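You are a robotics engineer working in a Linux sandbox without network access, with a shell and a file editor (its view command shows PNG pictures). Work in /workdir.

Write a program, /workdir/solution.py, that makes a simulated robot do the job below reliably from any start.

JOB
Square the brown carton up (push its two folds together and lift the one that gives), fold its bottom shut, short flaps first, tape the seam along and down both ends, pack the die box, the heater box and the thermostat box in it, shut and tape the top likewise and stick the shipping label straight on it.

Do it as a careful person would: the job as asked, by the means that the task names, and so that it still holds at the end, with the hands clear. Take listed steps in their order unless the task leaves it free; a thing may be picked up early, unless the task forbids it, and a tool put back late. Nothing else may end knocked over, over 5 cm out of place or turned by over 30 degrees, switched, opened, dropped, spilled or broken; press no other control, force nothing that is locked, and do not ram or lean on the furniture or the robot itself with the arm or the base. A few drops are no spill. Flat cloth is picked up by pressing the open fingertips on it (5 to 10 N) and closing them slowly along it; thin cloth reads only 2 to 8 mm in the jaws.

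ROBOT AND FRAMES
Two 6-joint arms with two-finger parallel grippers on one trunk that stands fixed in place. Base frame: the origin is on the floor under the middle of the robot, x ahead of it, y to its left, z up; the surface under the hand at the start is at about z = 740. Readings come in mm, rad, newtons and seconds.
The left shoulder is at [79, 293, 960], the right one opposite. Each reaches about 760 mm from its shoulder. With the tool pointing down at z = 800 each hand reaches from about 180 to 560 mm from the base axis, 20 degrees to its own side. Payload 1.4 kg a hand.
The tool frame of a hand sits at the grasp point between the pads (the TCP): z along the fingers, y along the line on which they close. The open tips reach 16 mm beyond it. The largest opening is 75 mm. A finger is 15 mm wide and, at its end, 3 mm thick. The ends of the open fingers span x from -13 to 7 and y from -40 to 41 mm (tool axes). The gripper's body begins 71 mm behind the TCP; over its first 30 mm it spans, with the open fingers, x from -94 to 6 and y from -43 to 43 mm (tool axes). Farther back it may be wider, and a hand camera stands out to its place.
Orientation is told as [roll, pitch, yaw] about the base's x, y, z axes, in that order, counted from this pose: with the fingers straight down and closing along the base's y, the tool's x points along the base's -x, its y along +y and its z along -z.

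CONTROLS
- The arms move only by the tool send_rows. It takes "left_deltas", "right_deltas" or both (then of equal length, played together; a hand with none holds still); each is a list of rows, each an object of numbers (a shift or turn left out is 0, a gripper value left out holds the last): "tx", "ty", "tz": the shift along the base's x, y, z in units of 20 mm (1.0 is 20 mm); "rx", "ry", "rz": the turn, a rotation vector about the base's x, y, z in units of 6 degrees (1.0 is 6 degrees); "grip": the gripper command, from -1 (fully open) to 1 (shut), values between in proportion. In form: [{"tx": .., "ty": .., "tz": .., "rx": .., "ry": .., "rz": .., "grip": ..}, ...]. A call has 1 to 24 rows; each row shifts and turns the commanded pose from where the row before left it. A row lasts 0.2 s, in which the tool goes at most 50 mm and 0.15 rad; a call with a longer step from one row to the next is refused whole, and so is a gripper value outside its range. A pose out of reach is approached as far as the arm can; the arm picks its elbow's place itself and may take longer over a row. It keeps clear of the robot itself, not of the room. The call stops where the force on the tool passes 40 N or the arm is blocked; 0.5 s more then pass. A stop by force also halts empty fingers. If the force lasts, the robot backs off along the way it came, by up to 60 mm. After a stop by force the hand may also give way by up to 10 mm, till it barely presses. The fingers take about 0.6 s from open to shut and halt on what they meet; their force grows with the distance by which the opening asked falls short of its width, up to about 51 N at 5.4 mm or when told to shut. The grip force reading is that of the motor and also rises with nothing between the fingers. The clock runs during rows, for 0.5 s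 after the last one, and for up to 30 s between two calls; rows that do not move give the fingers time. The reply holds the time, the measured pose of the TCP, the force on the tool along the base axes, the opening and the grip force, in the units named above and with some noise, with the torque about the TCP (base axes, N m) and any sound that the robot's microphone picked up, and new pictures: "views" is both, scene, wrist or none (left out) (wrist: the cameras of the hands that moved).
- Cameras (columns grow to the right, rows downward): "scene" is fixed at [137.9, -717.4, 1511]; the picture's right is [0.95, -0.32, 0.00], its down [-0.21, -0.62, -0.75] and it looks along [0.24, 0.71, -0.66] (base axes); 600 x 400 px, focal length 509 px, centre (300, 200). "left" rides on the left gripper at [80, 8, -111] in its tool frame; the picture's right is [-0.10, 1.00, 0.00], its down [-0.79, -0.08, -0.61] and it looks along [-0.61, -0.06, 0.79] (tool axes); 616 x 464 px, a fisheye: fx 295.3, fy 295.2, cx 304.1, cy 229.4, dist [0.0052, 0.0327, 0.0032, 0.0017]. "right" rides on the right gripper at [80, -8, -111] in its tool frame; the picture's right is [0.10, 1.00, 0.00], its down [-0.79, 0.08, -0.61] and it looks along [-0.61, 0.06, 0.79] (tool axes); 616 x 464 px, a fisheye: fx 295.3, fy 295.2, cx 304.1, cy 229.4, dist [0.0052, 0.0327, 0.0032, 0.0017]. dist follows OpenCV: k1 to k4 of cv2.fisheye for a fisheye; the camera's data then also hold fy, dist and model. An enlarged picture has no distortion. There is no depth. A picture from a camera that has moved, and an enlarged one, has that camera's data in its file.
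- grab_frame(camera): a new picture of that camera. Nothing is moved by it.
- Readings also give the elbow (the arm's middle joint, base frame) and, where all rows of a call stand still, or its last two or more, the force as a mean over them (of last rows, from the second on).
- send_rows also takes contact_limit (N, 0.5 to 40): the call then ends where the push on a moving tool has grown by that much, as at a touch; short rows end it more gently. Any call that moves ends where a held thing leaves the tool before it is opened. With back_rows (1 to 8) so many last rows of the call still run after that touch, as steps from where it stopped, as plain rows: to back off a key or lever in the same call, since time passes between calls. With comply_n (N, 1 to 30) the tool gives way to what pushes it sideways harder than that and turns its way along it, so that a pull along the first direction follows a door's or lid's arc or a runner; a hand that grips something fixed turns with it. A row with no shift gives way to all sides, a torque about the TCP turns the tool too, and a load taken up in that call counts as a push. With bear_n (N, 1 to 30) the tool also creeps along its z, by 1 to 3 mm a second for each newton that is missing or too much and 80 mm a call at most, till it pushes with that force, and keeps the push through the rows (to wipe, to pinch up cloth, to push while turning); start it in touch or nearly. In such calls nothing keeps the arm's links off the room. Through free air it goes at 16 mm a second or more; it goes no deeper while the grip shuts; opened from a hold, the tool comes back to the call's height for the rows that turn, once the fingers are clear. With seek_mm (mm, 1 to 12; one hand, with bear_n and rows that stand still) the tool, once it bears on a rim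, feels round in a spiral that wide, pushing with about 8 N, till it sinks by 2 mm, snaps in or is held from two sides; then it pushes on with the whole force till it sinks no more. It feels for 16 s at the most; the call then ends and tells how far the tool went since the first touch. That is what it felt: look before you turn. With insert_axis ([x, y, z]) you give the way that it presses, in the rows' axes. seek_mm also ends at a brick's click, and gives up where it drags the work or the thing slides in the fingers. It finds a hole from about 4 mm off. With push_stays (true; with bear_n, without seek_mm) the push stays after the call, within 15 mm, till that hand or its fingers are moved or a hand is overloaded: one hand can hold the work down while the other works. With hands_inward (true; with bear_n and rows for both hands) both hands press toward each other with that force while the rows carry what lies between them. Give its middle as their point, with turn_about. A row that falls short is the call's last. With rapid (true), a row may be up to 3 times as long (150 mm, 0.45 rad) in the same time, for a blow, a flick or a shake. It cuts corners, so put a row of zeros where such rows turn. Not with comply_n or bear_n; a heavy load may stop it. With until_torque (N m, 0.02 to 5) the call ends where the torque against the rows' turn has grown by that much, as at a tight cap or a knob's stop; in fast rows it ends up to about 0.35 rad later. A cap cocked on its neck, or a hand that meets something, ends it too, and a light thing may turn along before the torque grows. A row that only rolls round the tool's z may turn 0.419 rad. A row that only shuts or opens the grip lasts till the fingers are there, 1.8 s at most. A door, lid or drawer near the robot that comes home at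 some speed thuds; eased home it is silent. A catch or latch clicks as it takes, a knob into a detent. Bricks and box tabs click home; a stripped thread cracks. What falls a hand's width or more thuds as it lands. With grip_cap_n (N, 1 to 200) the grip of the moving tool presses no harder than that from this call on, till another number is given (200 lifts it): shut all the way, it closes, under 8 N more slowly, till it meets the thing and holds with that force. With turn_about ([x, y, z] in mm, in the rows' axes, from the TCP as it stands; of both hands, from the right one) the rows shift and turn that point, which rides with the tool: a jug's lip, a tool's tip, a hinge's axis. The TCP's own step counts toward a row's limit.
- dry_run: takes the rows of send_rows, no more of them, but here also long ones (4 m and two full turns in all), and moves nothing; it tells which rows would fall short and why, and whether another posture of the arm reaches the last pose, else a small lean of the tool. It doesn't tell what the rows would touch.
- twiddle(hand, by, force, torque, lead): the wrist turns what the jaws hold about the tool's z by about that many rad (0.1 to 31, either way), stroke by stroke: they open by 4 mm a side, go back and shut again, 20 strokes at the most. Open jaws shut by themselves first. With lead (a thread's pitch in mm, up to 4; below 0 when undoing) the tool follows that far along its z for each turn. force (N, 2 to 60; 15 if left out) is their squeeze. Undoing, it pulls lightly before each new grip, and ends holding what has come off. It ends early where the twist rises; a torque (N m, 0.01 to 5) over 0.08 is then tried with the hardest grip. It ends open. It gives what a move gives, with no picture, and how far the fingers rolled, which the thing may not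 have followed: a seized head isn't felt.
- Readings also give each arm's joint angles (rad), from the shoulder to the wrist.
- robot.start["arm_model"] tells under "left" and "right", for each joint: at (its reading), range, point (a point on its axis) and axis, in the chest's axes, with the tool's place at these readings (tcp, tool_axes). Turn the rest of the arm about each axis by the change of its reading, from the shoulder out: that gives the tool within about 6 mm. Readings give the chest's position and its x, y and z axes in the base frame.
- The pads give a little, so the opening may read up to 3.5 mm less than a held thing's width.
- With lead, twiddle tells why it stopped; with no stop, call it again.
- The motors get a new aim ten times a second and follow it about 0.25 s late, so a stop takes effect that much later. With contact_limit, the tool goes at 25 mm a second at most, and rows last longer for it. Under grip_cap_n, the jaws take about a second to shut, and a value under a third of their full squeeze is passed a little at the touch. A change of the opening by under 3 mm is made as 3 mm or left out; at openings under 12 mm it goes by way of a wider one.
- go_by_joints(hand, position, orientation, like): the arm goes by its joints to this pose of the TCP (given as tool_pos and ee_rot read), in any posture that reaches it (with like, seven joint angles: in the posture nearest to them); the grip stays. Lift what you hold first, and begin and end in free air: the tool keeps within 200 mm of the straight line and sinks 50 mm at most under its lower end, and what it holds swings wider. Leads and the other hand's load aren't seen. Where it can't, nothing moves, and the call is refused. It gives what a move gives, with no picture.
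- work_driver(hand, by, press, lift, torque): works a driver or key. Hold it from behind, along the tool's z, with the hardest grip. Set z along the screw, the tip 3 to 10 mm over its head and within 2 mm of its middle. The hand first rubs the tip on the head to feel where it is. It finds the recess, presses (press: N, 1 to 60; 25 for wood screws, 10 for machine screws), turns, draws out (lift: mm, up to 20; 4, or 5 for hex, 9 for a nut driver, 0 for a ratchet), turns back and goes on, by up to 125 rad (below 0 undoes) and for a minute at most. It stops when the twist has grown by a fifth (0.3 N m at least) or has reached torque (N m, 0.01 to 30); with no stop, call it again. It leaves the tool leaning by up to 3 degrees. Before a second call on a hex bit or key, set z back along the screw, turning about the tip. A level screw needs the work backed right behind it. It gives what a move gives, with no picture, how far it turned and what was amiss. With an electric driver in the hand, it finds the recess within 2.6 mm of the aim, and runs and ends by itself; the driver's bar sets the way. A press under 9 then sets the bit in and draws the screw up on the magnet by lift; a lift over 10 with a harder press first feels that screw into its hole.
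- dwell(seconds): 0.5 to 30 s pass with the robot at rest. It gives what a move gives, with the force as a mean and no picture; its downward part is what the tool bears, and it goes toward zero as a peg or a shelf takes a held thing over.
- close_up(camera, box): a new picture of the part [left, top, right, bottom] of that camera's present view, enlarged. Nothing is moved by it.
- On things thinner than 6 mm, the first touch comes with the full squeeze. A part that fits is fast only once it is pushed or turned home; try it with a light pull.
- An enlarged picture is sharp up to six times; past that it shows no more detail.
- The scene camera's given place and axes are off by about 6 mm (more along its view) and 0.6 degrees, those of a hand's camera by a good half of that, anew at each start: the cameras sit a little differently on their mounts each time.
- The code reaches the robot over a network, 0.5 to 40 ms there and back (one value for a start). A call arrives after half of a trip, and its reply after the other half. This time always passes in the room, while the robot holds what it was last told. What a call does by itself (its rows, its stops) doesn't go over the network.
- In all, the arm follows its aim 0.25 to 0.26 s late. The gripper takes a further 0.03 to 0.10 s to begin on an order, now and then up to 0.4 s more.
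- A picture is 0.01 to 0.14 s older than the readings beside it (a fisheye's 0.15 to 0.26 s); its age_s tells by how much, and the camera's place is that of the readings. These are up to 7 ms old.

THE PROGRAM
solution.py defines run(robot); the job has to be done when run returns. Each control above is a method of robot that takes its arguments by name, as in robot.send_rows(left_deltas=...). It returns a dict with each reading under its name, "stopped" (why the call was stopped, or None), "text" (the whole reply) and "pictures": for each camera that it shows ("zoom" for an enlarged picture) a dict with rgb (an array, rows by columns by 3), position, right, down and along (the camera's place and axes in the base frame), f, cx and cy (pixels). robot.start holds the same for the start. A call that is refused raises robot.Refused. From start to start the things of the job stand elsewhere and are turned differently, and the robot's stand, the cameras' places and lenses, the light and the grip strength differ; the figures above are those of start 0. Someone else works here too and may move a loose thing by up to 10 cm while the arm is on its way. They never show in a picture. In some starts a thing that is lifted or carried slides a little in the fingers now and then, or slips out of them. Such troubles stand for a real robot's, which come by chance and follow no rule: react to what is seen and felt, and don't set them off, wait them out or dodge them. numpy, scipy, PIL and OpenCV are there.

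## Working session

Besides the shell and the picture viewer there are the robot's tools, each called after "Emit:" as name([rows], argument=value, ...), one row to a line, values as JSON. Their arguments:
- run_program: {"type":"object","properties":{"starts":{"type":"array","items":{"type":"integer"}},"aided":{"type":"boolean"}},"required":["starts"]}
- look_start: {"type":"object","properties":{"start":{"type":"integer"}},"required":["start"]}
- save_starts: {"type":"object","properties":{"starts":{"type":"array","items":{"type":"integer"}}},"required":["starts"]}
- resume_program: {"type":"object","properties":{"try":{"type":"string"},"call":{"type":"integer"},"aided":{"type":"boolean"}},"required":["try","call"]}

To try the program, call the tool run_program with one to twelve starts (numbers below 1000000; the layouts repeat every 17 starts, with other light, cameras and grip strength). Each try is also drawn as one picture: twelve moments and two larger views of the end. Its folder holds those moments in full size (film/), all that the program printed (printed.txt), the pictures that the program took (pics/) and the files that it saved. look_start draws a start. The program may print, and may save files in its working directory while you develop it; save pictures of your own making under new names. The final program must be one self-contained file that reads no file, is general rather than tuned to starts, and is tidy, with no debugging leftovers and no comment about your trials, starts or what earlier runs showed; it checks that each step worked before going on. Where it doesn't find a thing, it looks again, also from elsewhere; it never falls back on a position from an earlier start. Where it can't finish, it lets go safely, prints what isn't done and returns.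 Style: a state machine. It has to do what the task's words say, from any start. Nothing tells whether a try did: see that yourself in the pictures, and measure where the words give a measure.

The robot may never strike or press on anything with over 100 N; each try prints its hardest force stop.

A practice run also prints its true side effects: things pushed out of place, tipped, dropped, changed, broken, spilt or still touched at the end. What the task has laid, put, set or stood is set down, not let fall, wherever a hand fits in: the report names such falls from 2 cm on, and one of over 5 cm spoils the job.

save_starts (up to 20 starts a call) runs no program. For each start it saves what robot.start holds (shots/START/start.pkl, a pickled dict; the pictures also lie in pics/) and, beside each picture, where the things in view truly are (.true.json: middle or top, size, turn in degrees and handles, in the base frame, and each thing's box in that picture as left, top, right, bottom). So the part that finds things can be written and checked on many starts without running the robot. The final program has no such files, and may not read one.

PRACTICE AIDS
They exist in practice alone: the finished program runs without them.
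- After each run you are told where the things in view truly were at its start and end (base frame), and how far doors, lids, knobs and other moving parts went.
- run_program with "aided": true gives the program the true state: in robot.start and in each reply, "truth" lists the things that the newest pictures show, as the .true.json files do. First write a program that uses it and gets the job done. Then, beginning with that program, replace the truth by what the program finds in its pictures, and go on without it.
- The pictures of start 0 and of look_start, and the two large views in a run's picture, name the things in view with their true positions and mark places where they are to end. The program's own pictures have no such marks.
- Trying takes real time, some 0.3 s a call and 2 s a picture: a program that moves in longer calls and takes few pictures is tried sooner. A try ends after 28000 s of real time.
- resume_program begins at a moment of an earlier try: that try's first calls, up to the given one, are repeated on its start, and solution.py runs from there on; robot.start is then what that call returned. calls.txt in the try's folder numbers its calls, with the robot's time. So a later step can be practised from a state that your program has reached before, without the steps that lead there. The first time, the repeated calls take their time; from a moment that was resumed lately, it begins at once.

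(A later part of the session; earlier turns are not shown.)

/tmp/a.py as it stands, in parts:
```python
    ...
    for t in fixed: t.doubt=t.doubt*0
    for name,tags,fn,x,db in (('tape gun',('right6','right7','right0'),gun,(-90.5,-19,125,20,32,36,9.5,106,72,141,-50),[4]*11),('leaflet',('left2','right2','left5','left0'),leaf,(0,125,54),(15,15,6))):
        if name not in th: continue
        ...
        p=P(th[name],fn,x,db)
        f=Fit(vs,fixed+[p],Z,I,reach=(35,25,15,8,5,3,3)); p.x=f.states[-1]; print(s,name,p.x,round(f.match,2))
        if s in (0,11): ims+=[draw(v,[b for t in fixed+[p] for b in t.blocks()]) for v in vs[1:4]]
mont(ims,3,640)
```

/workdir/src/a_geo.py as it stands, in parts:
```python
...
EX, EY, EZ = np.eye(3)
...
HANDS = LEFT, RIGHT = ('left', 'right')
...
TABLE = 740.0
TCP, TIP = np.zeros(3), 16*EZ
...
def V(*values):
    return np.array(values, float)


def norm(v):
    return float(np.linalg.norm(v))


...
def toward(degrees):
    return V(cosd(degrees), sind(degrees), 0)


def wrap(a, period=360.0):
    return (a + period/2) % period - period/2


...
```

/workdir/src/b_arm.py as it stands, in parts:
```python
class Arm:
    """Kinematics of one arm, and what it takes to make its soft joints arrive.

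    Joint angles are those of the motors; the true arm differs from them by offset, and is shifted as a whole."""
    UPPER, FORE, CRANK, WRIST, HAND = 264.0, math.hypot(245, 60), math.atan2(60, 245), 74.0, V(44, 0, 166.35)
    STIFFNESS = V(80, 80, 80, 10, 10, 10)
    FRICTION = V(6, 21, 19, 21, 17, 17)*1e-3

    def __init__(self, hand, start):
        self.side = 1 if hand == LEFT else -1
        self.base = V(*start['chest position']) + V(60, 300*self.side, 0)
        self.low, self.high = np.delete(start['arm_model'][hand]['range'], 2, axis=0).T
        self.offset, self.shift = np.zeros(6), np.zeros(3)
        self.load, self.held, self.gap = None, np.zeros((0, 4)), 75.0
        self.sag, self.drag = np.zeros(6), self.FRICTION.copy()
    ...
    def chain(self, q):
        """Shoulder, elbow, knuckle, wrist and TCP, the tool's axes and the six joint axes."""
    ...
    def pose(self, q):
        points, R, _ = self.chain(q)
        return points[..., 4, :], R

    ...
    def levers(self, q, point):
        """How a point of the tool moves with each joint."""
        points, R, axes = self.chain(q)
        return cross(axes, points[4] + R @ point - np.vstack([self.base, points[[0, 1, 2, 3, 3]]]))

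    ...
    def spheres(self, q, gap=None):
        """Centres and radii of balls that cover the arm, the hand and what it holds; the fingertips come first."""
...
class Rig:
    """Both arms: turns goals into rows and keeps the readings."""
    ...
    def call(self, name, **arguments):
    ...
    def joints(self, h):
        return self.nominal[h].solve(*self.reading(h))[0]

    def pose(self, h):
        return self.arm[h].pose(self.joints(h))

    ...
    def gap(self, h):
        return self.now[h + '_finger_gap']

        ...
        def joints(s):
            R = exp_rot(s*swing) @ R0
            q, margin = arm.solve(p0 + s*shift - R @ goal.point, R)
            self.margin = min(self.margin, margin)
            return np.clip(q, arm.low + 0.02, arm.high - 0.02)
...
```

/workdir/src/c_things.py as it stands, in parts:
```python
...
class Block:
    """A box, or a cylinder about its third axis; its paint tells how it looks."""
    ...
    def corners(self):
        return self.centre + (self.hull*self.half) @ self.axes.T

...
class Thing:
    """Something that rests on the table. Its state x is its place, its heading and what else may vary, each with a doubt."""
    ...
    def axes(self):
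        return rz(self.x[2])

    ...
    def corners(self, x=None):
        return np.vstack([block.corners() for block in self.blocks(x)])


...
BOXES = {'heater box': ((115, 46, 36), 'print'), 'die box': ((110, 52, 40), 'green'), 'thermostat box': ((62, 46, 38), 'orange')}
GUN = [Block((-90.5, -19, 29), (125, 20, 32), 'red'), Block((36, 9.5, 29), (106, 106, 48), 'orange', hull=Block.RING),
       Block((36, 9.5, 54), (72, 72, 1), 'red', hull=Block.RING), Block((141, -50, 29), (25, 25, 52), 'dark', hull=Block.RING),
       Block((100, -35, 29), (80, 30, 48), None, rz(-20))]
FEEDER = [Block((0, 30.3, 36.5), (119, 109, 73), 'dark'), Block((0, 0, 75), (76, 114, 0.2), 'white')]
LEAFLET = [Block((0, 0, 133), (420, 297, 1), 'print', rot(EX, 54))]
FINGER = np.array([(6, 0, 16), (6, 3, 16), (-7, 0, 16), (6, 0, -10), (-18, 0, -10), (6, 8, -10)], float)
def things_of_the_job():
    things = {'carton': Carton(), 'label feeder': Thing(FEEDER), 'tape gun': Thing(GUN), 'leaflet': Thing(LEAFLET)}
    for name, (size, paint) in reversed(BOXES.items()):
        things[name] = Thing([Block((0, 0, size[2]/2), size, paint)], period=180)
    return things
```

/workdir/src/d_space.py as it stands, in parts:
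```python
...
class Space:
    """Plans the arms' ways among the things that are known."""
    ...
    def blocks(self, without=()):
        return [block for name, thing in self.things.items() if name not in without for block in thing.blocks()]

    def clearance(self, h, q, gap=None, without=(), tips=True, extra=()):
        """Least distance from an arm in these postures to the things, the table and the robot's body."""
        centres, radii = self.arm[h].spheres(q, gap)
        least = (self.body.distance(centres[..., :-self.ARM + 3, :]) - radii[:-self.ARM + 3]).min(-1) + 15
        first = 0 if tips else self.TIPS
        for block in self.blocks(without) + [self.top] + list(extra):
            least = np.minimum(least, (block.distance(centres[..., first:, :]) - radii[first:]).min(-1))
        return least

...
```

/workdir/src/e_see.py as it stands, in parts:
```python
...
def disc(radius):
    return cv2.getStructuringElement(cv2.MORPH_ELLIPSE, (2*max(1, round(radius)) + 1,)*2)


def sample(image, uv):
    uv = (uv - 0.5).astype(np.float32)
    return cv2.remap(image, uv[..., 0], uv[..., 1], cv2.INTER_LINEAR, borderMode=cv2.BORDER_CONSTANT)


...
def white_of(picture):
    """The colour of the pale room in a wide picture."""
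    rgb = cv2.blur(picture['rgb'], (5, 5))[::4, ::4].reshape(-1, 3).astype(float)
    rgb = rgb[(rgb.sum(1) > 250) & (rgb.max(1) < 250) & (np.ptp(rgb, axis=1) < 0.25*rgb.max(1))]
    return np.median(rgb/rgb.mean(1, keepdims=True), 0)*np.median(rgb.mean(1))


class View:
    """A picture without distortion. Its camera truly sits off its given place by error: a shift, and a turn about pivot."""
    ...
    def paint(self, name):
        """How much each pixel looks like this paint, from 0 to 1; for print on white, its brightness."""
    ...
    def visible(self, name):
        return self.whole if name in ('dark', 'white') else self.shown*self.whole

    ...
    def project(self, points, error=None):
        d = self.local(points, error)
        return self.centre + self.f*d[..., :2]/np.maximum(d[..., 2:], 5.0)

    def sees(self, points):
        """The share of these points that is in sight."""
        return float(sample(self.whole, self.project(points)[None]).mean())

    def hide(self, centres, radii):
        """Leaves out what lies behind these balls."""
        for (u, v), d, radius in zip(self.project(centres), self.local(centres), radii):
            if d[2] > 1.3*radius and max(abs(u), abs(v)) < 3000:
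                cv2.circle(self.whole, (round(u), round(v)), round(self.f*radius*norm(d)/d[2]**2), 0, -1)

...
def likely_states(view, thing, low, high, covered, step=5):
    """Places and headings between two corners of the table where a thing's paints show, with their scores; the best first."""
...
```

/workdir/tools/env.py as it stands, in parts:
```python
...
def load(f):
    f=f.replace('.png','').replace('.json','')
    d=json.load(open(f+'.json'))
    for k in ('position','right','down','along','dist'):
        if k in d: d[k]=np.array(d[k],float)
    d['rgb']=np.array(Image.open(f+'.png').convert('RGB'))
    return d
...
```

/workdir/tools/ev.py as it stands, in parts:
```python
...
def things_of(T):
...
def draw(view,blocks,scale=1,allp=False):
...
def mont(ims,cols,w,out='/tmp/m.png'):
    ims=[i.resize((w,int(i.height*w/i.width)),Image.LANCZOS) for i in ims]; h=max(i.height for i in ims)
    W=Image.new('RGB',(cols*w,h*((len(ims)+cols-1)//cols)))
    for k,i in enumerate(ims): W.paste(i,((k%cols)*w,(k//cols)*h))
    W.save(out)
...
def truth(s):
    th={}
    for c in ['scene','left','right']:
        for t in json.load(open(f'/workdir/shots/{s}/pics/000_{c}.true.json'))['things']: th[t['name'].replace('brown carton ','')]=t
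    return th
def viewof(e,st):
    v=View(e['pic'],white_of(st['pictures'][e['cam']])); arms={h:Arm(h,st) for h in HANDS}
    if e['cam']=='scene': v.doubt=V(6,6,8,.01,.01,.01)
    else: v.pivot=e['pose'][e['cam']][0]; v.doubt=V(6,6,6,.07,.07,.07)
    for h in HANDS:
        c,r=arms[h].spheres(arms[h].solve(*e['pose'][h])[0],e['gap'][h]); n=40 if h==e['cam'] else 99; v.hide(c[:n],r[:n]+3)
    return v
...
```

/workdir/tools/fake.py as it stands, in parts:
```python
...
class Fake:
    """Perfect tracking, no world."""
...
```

View /tmp/m.png

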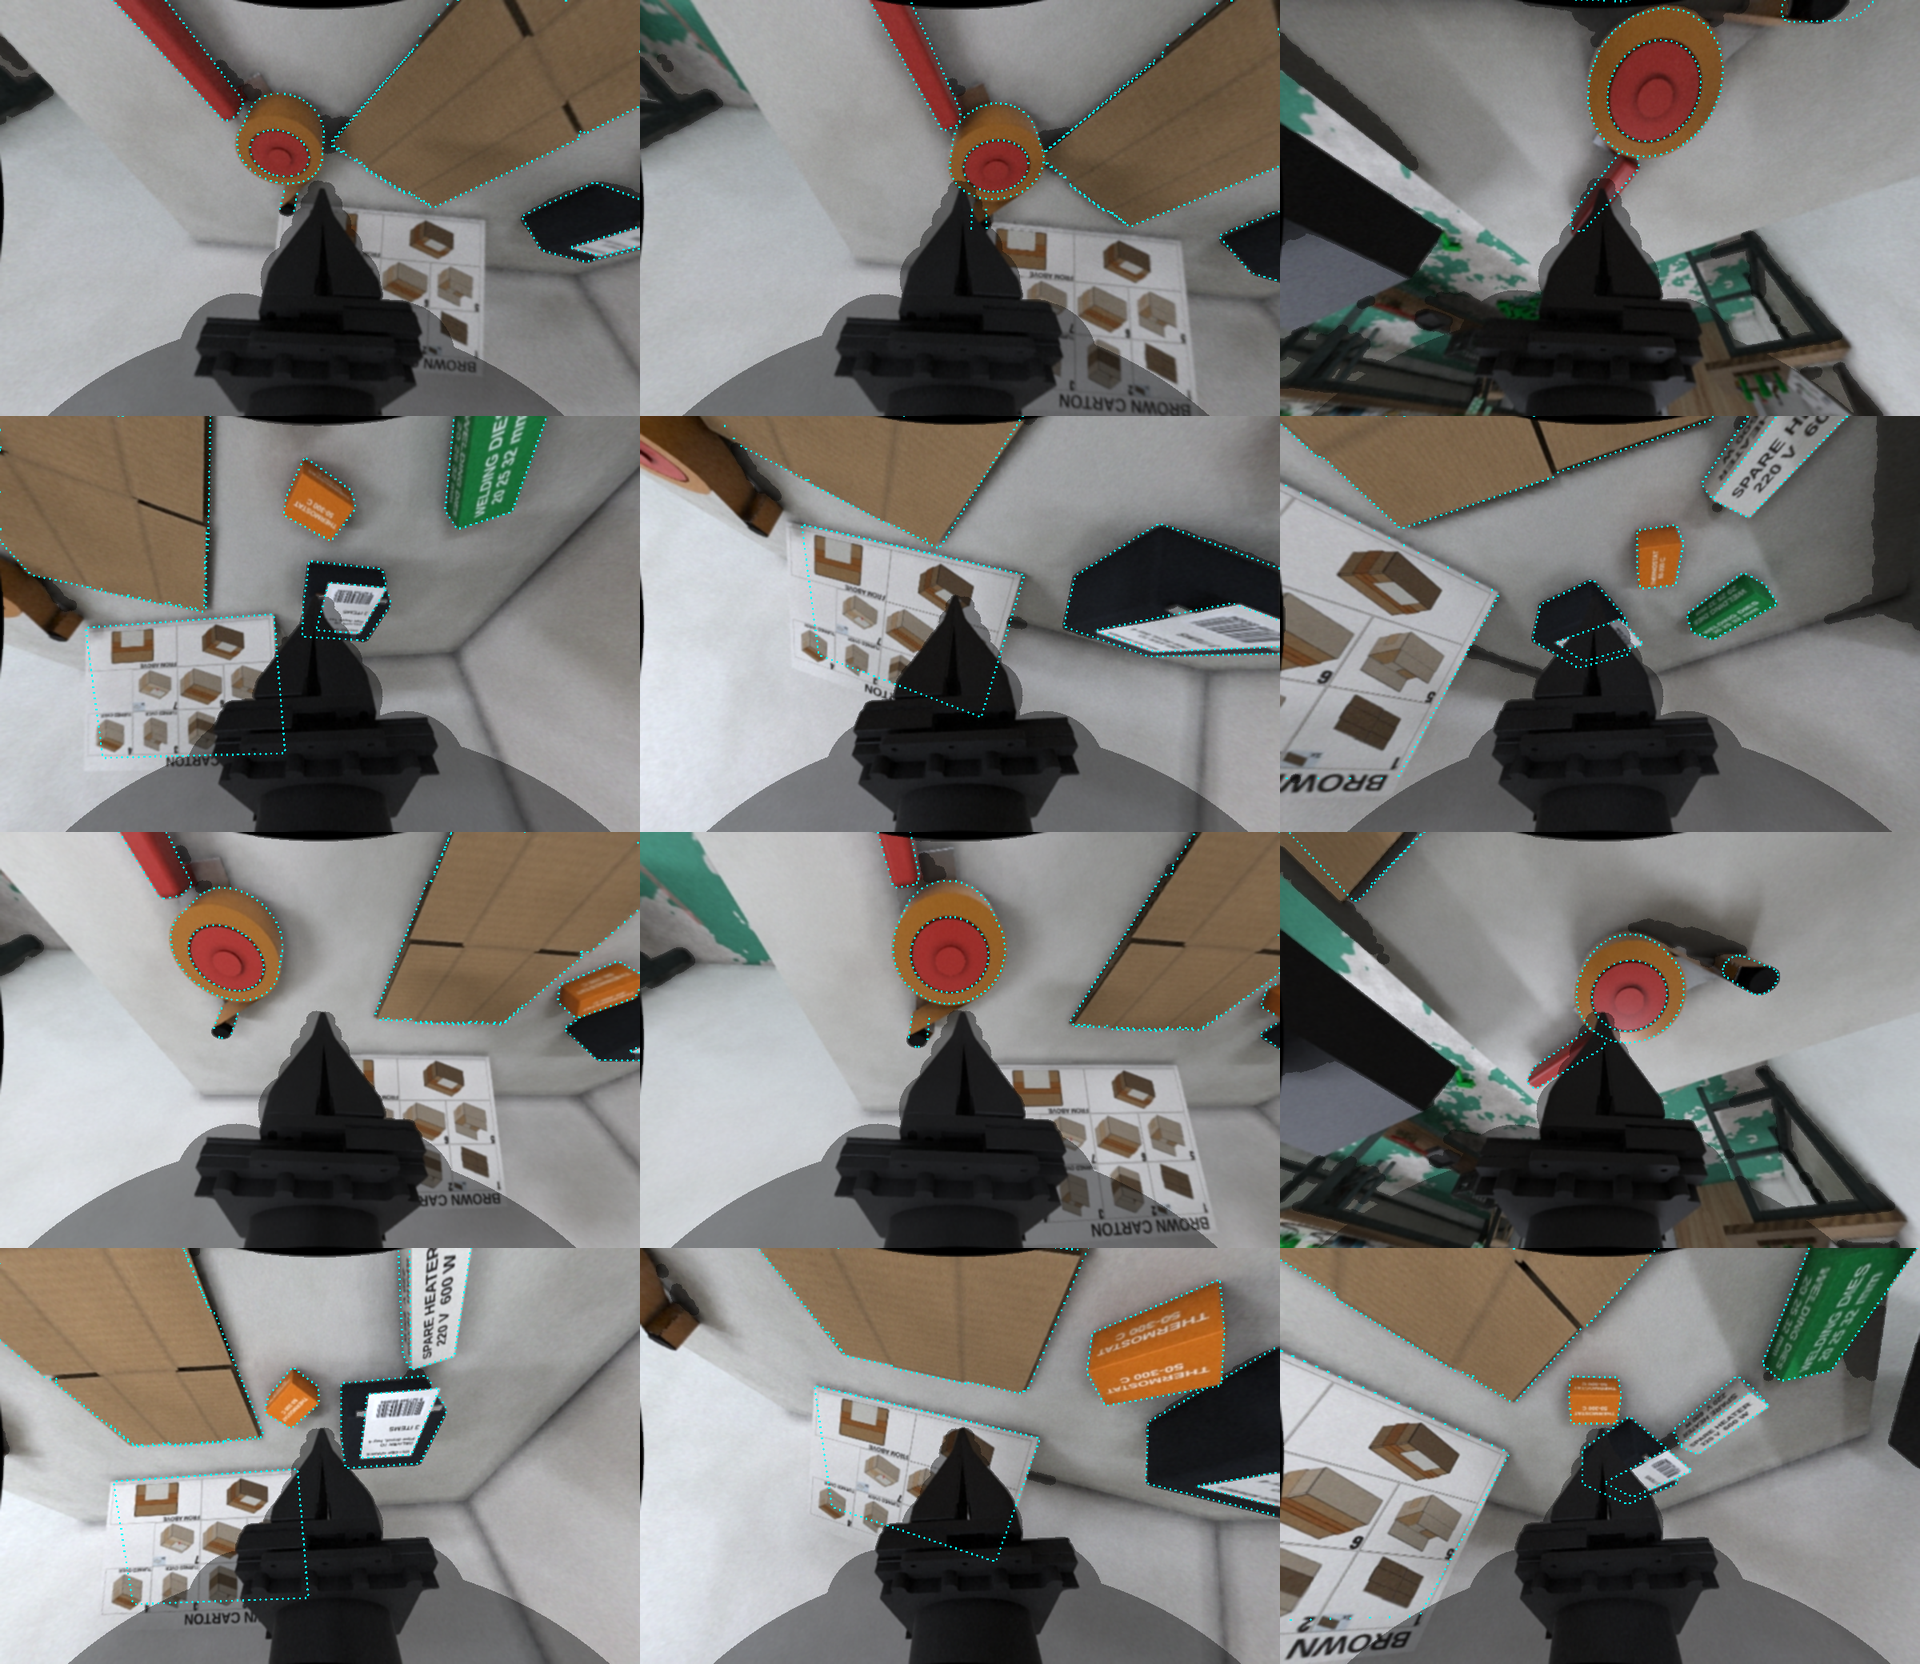

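```bash
cd /workdir; python3 - <<'E'
p='/workdir/src/c_things.py'; s=open(p).read()
s=s.replace("Block((-90.5, -19, 29), (125, 20, 32), 'red'), Block((36, 9.5, 29), (106, 106, 48)","Block((-86.7, -18.5, 29), (127, 20, 29), 'red'), Block((36.4, 9.2, 29), (106, 106, 48)").replace("Block((36, 9.5, 54), (72, 72, 1)","Block((36.4, 9.2, 54), (74, 74, 1)")
open(p,'w').write(s)
E
sed -i "s/for name,tags,fn,x,db in (('tape gun'.*\[4\]\*11),(/for name,tags,fn,x,db in ((/; s/(0,125,54),(15,15,6))):/(-29,132,63),(10,5,3)),):/; s/if s in (0,11): ims+=.*/if s in (9,11): ims+=[draw(v,p.blocks()) for v in vs[:2]]/; s/mont(ims,3,640)/mont(ims,4,450)/; s/reach=(35,25,15,8,5,3,3)/reach=(30,15,8,5,3,3)/" /tmp/a.py; python3 /tmp/a.py
```

```text
9 leaflet [-19.7 123.4  63.8] 0.82
2 leaflet [-19.4 122.2  57.6] 0.79
0 leaflet [-18.  131.7  57.3] 0.9
11 leaflet [-17.1 132.8  56.4] 0.94
15 leaflet [-21.  133.   58.4] 0.93
```

View /tmp/m.png

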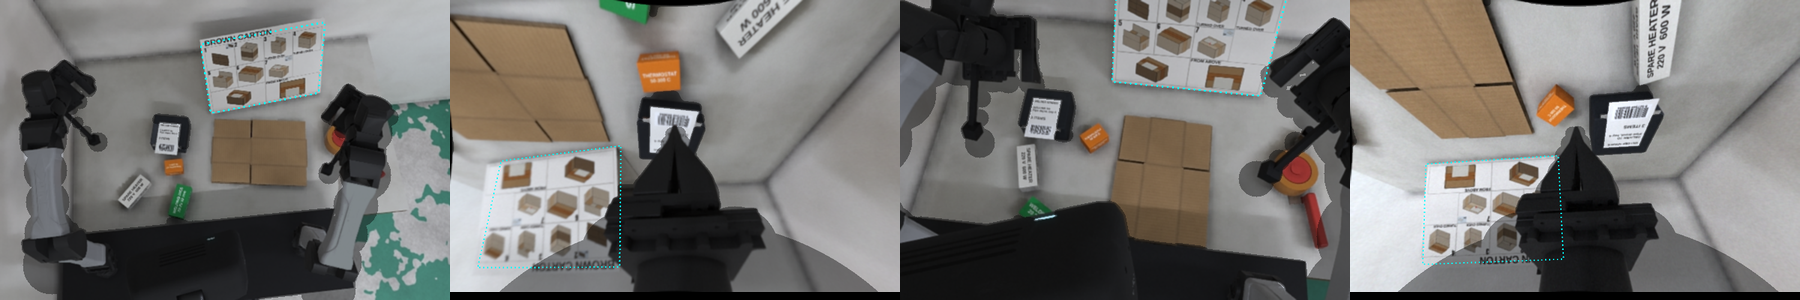

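```bash
cd /workdir; sed -i "s/Block((0, 0, 133), (420, 297, 1), 'print', rot(EX, 54))/Block((0, -20, 132), (420, 306, 1), 'print', rot(EX, 60))/" src/c_things.py
cat > src/f_sight.py <<'E'
class Sight:
    """The cameras. They find the things, and their own errors and those of the arms.

    bias: the scene camera's shift and turn, then for each arm its joints' offsets and its shift."""
    REGION = V(150, -700), V(900, 480)

    def __init__(self, rig, space):
        self.rig, self.space, self.things = rig, space, things_of_the_job()
        pictures = rig.now['pictures']
        self.white = {camera: white_of(picture) for camera, picture in pictures.items()}
        self.mount, self.own = {}, {LEFT: slice(6, 15), RIGHT: slice(15, 24)}
        root = np.diag([6, 6, 8, 0.01, 0.01, 0.01] + 2*[0.01, 0.012, 0.012, 0.05, 0.035, 0.035, 4, 4, 3])
        for h, own in self.own.items():
            root[own, own][6:, :6] = -rig.arm[h].levers(rig.joints(h), TCP).T @ root[own, own][:6, :6]
        self.bias, self.prior = np.zeros(24), root @ root.T
        self.spread, self.wide = self.prior, self.view('scene', pictures['scene'])

    def view(self, camera, picture):
        view = View(picture, self.white[camera])
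        if camera == 'scene':
            view.gain[:, :6] = np.eye(6)
        else:
            arm, q = self.rig.nominal[camera], self.rig.joints(camera)
            view.pivot, R = arm.pose(q)
            view.gain[:, self.own[camera]] = np.block([[arm.levers(q, TCP).T, np.eye(3)], [arm.chain(q)[2].T, np.zeros((3, 3))]])
            view.eye = view.eye + R @ self.mounting(camera, view, R)
            view.doubt = V(1.3, 1.3, 1.3, 0.006, 0.006, 0.006)
        view.error = view.gain @ self.bias
        for h in HANDS:
            centres, radii = self.rig.arm[h].spheres(self.rig.joints(h))
            shown = slice(Arm.FINGERS if h == camera else None)
            view.hide(centres[shown], radii[shown] + 3)
        return view

    def mounting(self, h, view, R):
        """How far a hand's camera sits off its place, from where it shows the open fingers."""
        if h not in self.mount and self.rig.gap(h) > 40:
            fingers = Thing([Block(view.pivot + R @ (side*self.rig.gap(h)/2*EY) - TABLE*EZ, (2, 2*side, 2), 'dark', R, FINGER)
                             for side in (-1, 1)])
            fingers.doubt, view.doubt = np.zeros(3), V(5, 5, 6, 0, 0, 0)
            if Fit([view], [fingers], np.zeros(24), 1e-12*np.eye(24), (10, 6, 3, 2, 1.5)).match > 0.7:
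                self.mount[h] = view.error[:3] @ R
        return self.mount.get(h, np.zeros(3))

    def take(self, camera, points=None):
        """A new picture; of the scene camera, enlarged round these points."""
        if camera == 'scene' and points is not None:
            self.wide.error = self.bias[:6]
            uv, size = self.wide.project(points), V(*self.wide.grey.shape[::-1])
            half = np.clip(((np.ptp(uv, axis=0) + 50)/size).max(), 0.25, 1)*size/2
            middle = np.clip((uv.min(0) + uv.max(0))/2, half, size - half)
            if half[0] < 0.4*size[0]:
                box = [round(v) for v in (*middle - half, *middle + half)]
                return self.view(camera, self.rig.call('close_up', camera=camera, box=box)['pictures']['zoom'])
        return self.view(camera, self.rig.call('grab_frame', camera=camera)['pictures'][camera])

    def learn(self, fit):
        self.bias, self.spread = fit.bias, fit.spread
        for h, own in self.own.items():
            self.rig.arm[h].offset, self.rig.arm[h].shift = fit.bias[own][:6], fit.bias[own][6:]

    def confirm(self, view, name, start=None):
        """A fit of a thing near where it is believed to be, if it matches the picture."""
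        thing = self.things[name]
        start = thing.x if start is None else start
        if view.sees(thing.corners(start)) < 0.25:
            return None
        fit = Fit([view], [thing], self.bias, self.spread, (14, 8, 5, 3, 3), [start])
        view.error = view.gain @ self.bias
        return fit if fit.match > 0.72 and fit.sight > 0.35 else None

    def search(self, view, name, low, high):
        """The best fit of a thing anywhere between two corners of the table."""
        fits = [(score, self.confirm(view, name, state))
                for score, state in likely_states(view, self.things[name], low, high, self.space.blocks([name])) if score > 0.3]
        return max(((score + fit.match, fit) for score, fit in fits if fit), key=lambda pair: pair[0], default=(0, None))[1]

    def accept(self, name, fit):
        self.things[name].x = fit.states[0]
        self.space.things[name] = self.things[name]


E
sed -i 's/^    FRICTION = V(6, 21, 19, 21, 17, 17)\*1e-3/&\n    TIPS, FINGERS, LINKS = 8, 36, 12/' src/b_arm.py
sed -i '/^    TIPS, ARM = 8, 12$/d; s/self\.ARM/Arm.LINKS/g; s/self\.TIPS/Arm.TIPS/' src/d_space.py
cat > /tmp/a.py <<'E'
exec(open('/workdir/tools/ev.py').read()); exec(open('/workdir/tools/fake.py').read())
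from multiprocessing import Pool
cv2.setNumThreads(1)
def job(s):
    rig=Rig(Fake(s)); sp=Space(rig); S=Sight(rig,sp); T=things_of(truth(s)); o=f'{s:2d} '; t0=time.time()
    v=S.wide
    for n,th in S.things.items():
        c=likely_states(v,th,*S.REGION,sp.blocks([n])); f=S.search(v,n,*S.REGION)
        vis=v.sees(T[n].corners()) if n in T else -1
        o+=f'| {n[:4]} v{vis:.1f} c{c[0][0]:.2f} '
        if f:
            S.accept(n,f); o+=f'm{f.match:.2f} '
            if n in T:
                y=T[n].x.copy(); x=th.x.copy()
                if n=='carton': y[:2]+=70*toward(y[2])[:2]*0; 
                o+=f'e{norm((x-y)[:2]):.0f},{wrap(x[2]-y[2],180 if n=="carton" else th.period):.0f} '
            else: o+=f'{th.x.round()}'
    for h in HANDS: S.view(h,rig.now['pictures'][h]); o+=f' {S.mount.get(h)}'
    return o+f' {time.time()-t0:.0f}s'
for o in Pool(4).map(job,range(17)): print(o)
E
OMP_NUM_THREADS=1 python3 /tmp/a.py
```

```text
 0 | cart v1.0 c0.86 m0.94 e4,-1 | labe v0.2 c0.77 | tape v0.6 c0.41 | leaf v-1.0 c0.62 | ther v0.9 c0.89 m1.00 e10,-2 | die  v0.9 c0.72 m1.00 e12,0 | heat v1.0 c0.65 m0.93 e9,4  None [ 2.5 -0.4  3.7] 11s
 1 | cart v1.0 c0.89 m0.98 e14,0 | labe v0.8 c0.81 | tape v-1.0 c0.84 m0.87 [ 542. -507.    8.]| leaf v-1.0 c0.56 m0.80 [ 730. -172.   93.]| ther v0.6 c0.61 m1.00 e18,-2 | die  v0.0 c0.40 | heat v0.1 c0.53  None [ 0.4 -1.4  2.2] 11s
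 2 | cart v0.7 c0.59 m1.00 e12,0 | labe v0.4 c0.76 | tape v1.0 c0.68 m0.75 e34,0 | leaf v-1.0 c0.61 m0.80 [ 450. -684.  180.]| ther v1.0 c0.82 m0.75 e29,62 | die  v1.0 c0.62 m1.00 e35,-5 | heat v0.5 c0.61 m1.00 e203,75  None [0.1 1.7 3.3] 10s
 3 | cart v0.5 c0.45 | labe v0.5 c0.81 | tape v1.0 c0.70 m0.91 e10,0 | leaf v-1.0 c0.59 | ther v0.5 c0.69 m1.00 e8,7 | die  v1.0 c0.83 m1.00 e9,0 | heat v0.5 c0.56  [ 2.1  0.8 -2.3] [-3.   0.2 -0.8] 10s
 4 | cart v0.7 c0.73 m0.90 e9,-1 | labe v1.0 c0.83 | tape v0.9 c0.58 m0.89 e13,-0 | leaf v-1.0 c0.59 | ther v0.8 c0.76 m1.00 e14,1 | die  v0.6 c0.49 m1.00 e18,-0 | heat v0.0 c0.57  None [-2.6  3.9  2.3] 9s
 5 | cart v0.5 c0.49 m0.96 e2,0 | labe v0.2 c0.81 | tape v-1.0 c0.84 m0.90 [ 408. -544.   15.]| leaf v-1.0 c0.51 | ther v1.0 c0.99 m1.00 e6,1 | die  v1.0 c0.97 m1.00 e3,-1 | heat v0.6 c0.54 m0.74 e604,-14  None [-0.3 -0.8  0.6] 9s
 6 | cart v0.9 c0.82 m0.93 e11,-0 | labe v1.0 c0.81 | tape v-1.0 c0.76 m0.83 [ 523. -355.   23.]| leaf v-1.0 c0.55 m0.79 [808. -49.  88.]| ther v1.0 c1.02 m1.00 e10,1 | die  v0.6 c0.57 m0.92 e12,-1 | heat v0.5 c0.58  None [ 5.3 -3.  -6.1] 11s
 7 | cart v0.8 c0.76 m0.96 e3,0 | labe v0.5 c0.82 | tape v-1.0 c0.69 m0.82 [ 390. -501.   13.]| leaf v0.7 c0.54 | ther v0.6 c0.87 m1.00 e5,1 | die  v0.5 c0.43 | heat v1.0 c0.57 m0.79 e720,15  None [ 2.  -3.4 -1.1] 9s
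 8 | cart v0.8 c0.78 m0.92 e8,-1 | labe v1.0 c0.82 | tape v-1.0 c0.67 m0.85 [ 531. -569.   26.]| leaf v-1.0 c0.60 | ther v1.0 c0.94 m1.00 e12,1 | die  v0.1 c0.45 | heat v0.4 c0.56  [ 1.5 -0.4  2.3] [ 5.1  1.7 -0.3] 9s
 9 | cart v0.5 c0.57 m0.95 e15,0 | labe v0.5 c0.82 | tape v-1.0 c0.94 m0.87 [ 405. -535.   30.]| leaf v1.0 c0.61 | ther v0.8 c0.60 m1.00 e11,0 | die  v1.0 c0.73 m1.00 e12,-1 | heat v0.7 c0.66  [-2.7 -0.4 -0.3] [-2.8 -4.   0.1] 10s
10 | cart v1.0 c0.93 m0.98 e7,0 | labe v0.2 c0.81 | tape v1.0 c0.82 m0.83 e5,-0 | leaf v-1.0 c0.67 | ther v0.4 c0.41 | die  v0.6 c0.52 m1.00 e11,0 | heat v0.4 c0.59  None [ 4.8  4.4 -5.1] 9s
11 | cart v0.7 c0.49 | labe v0.8 c0.83 | tape v0.5 c0.45 | leaf v0.5 c0.52 | ther v1.0 c0.88 m1.00 e26,-0 | die  v1.0 c0.49 | heat v0.9 c0.60 m0.97 e17,2  None [-0.5 -0.9  0.7] 8s
12 | cart v1.0 c0.99 m0.98 e6,-0 | labe v1.0 c0.81 | tape v-1.0 c0.47 | leaf v-1.0 c0.60 | ther v0.4 c0.45 m1.00 e13,87 | die  v1.0 c0.68 m1.00 e8,-1 | heat v0.4 c0.60  None [-1.9  1.5  3.3] 9s
13 | cart v0.7 c0.70 m0.92 e11,0 | labe v1.0 c0.83 | tape v-1.0 c0.94 m0.82 [ 532. -489.   18.]| leaf v-1.0 c0.66 m0.78 [ 847. -240.   94.]| ther v1.0 c0.88 m1.00 e6,0 | die  v0.6 c0.57 m1.00 e14,-0 | heat v0.5 c0.57  [-0.5 -0.5  6.6] [ 4.5 -1.7  0.8] 9s
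14 | cart v0.7 c0.68 m0.97 e15,1 | labe v0.7 c0.82 | tape v-1.0 c0.66 m0.88 [ 476. -453.    7.]| leaf v1.0 c0.59 | ther v0.5 c0.67 m1.00 e17,-3 | die  v0.6 c0.52 m1.00 e12,0 | heat v0.5 c0.67  None [-1.1 -2.   1.6] 9s
15 | cart v1.0 c0.79 m0.93 e8,0 | labe v0.6 c0.79 | tape v-1.0 c0.42 | leaf v-1.0 c0.68 | ther v0.2 c0.57 | die  v0.5 c0.62 | heat v0.1 c0.54  None [-3.9  2.1  2.6] 8s
16 | cart v1.0 c0.97 m0.94 e13,1 | labe v0.4 c0.77 | tape v-1.0 c0.45 | leaf v-1.0 c0.67 | ther v1.0 c0.92 m1.00 e17,-2 | die  v1.0 c0.68 m1.00 e15,-0 | heat v0.5 c0.58  None [ 1.1 -0.5  2.4] 6s
```

```bash
cd /workdir; cat > /tmp/b.py <<'E'
exec(open('/workdir/tools/ev.py').read()); exec(open('/workdir/tools/fake.py').read())
ims=[]
for s in (2,5,7,14):
    rig=Rig(Fake(s)); sp=Space(rig); S=Sight(rig,sp); v=S.wide
    ims.append(draw(v,[]))
for s in (2,5,7,14):
    rig=Rig(Fake(s)); sp=Space(rig); S=Sight(rig,sp); v=S.wide
    ink=cv2.morphologyEx(v.paint('print'),cv2.MORPH_BLACKHAT,disc(3))*v.visible('print')
    ims.append(Image.fromarray(np.clip(ink*50,0,255).astype(np.uint8)))
mont(ims,4,480)
E
python3 /tmp/b.py
```

```text
(no output)
```

View /tmp/m.png

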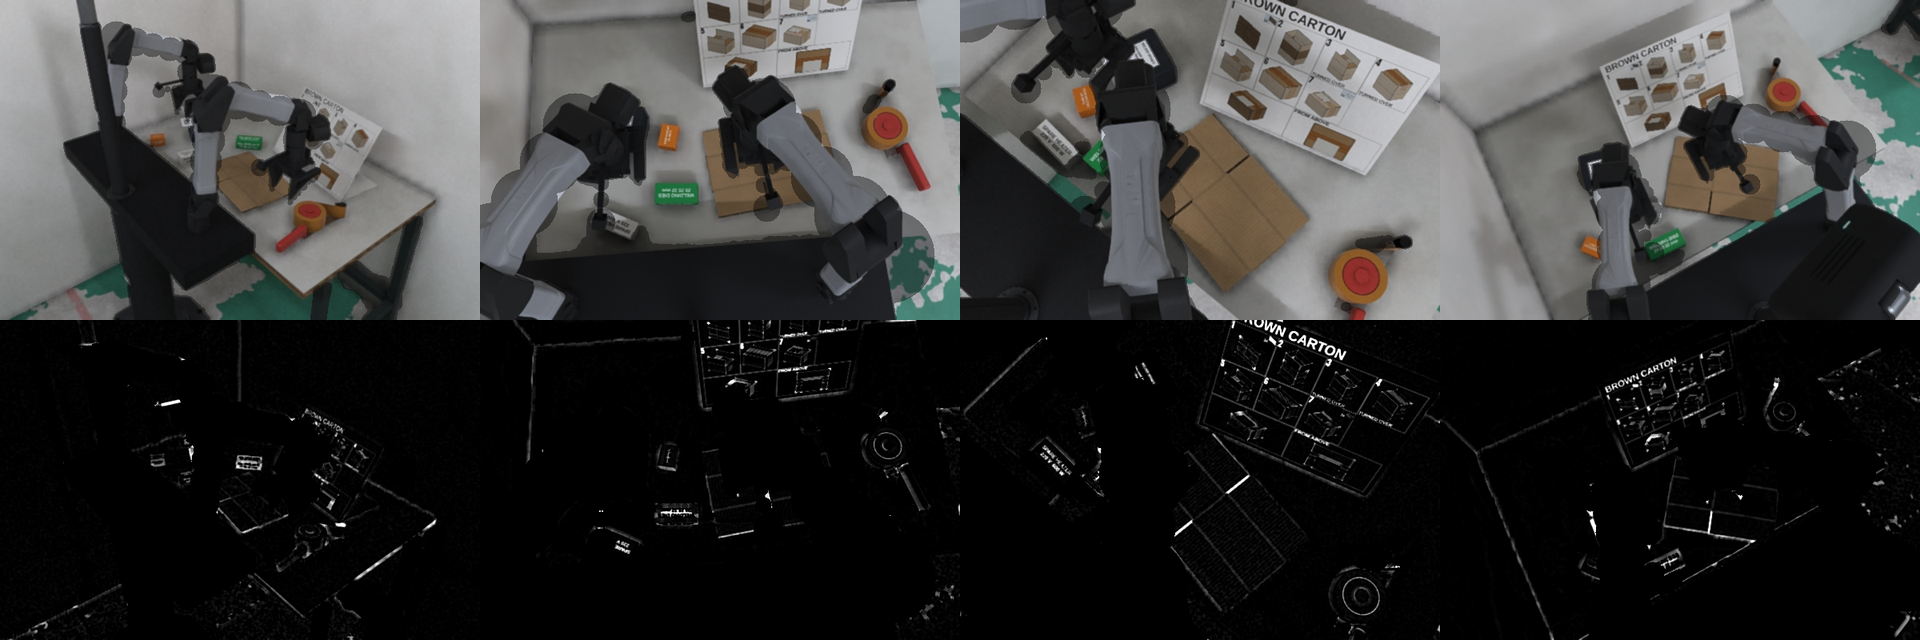

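```bash
cd /workdir; cat > /tmp/b.py <<'E'
exec(open('/workdir/tools/ev.py').read())
ims=[]
for s in (9,11):
    d=pickle.load(open(f'runs/059_start{s}/log.pkl','rb')); st=start(s); th=things_of(d['T'])
    e=d['log'][0] if s==9 else [e for e in d['log'] if e['tag']=='right2'][0]; v=viewof(e,st)
    fixed=[t for n,t in th.items() if n not in('leaflet',)]
    for t in fixed: t.doubt=t.doubt*0
    Fit([v],fixed,Z,I,reach=(35,25,15,8,5,3,3))
    b=th['leaflet'].blocks()[0]; a,c=np.meshgrid(np.arange(-230,230.),np.arange(170.,-170,-1))
    uv=v.project(b.centre+a[...,None]*b.axes[:,0]+c[...,None]*b.axes[:,1])
    ims+=[Image.fromarray(np.clip(sample(v.rgb,uv)*170,0,255).astype(np.uint8)),Image.fromarray((sample(v.paint('card'),uv)*255).astype(np.uint8))]
    n,l,stt,cen=cv2.connectedComponentsWithStats((sample(v.paint('card'),uv)>0.5).astype(np.uint8))
    print([(int(cen[k][0]-230),int(170-cen[k][1]),int(stt[k][2]),int(stt[k][3])) for k in range(1,n) if stt[k][4]>300])
mont(ims,4,460)
E
python3 /tmp/b.py
```

```text
[(154, 96, 55, 37), (-151, 67, 51, 52), (-49, 68, 55, 32), (-45, -1, 81, 62), (-130, -18, 23, 37), (71, -20, 24, 33), (-98, -101, 87, 71), (101, -97, 97, 68)]
[(166, 104, 38, 33), (71, -14, 27, 37), (102, -91, 98, 69), (-86, -103, 70, 62)]
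```

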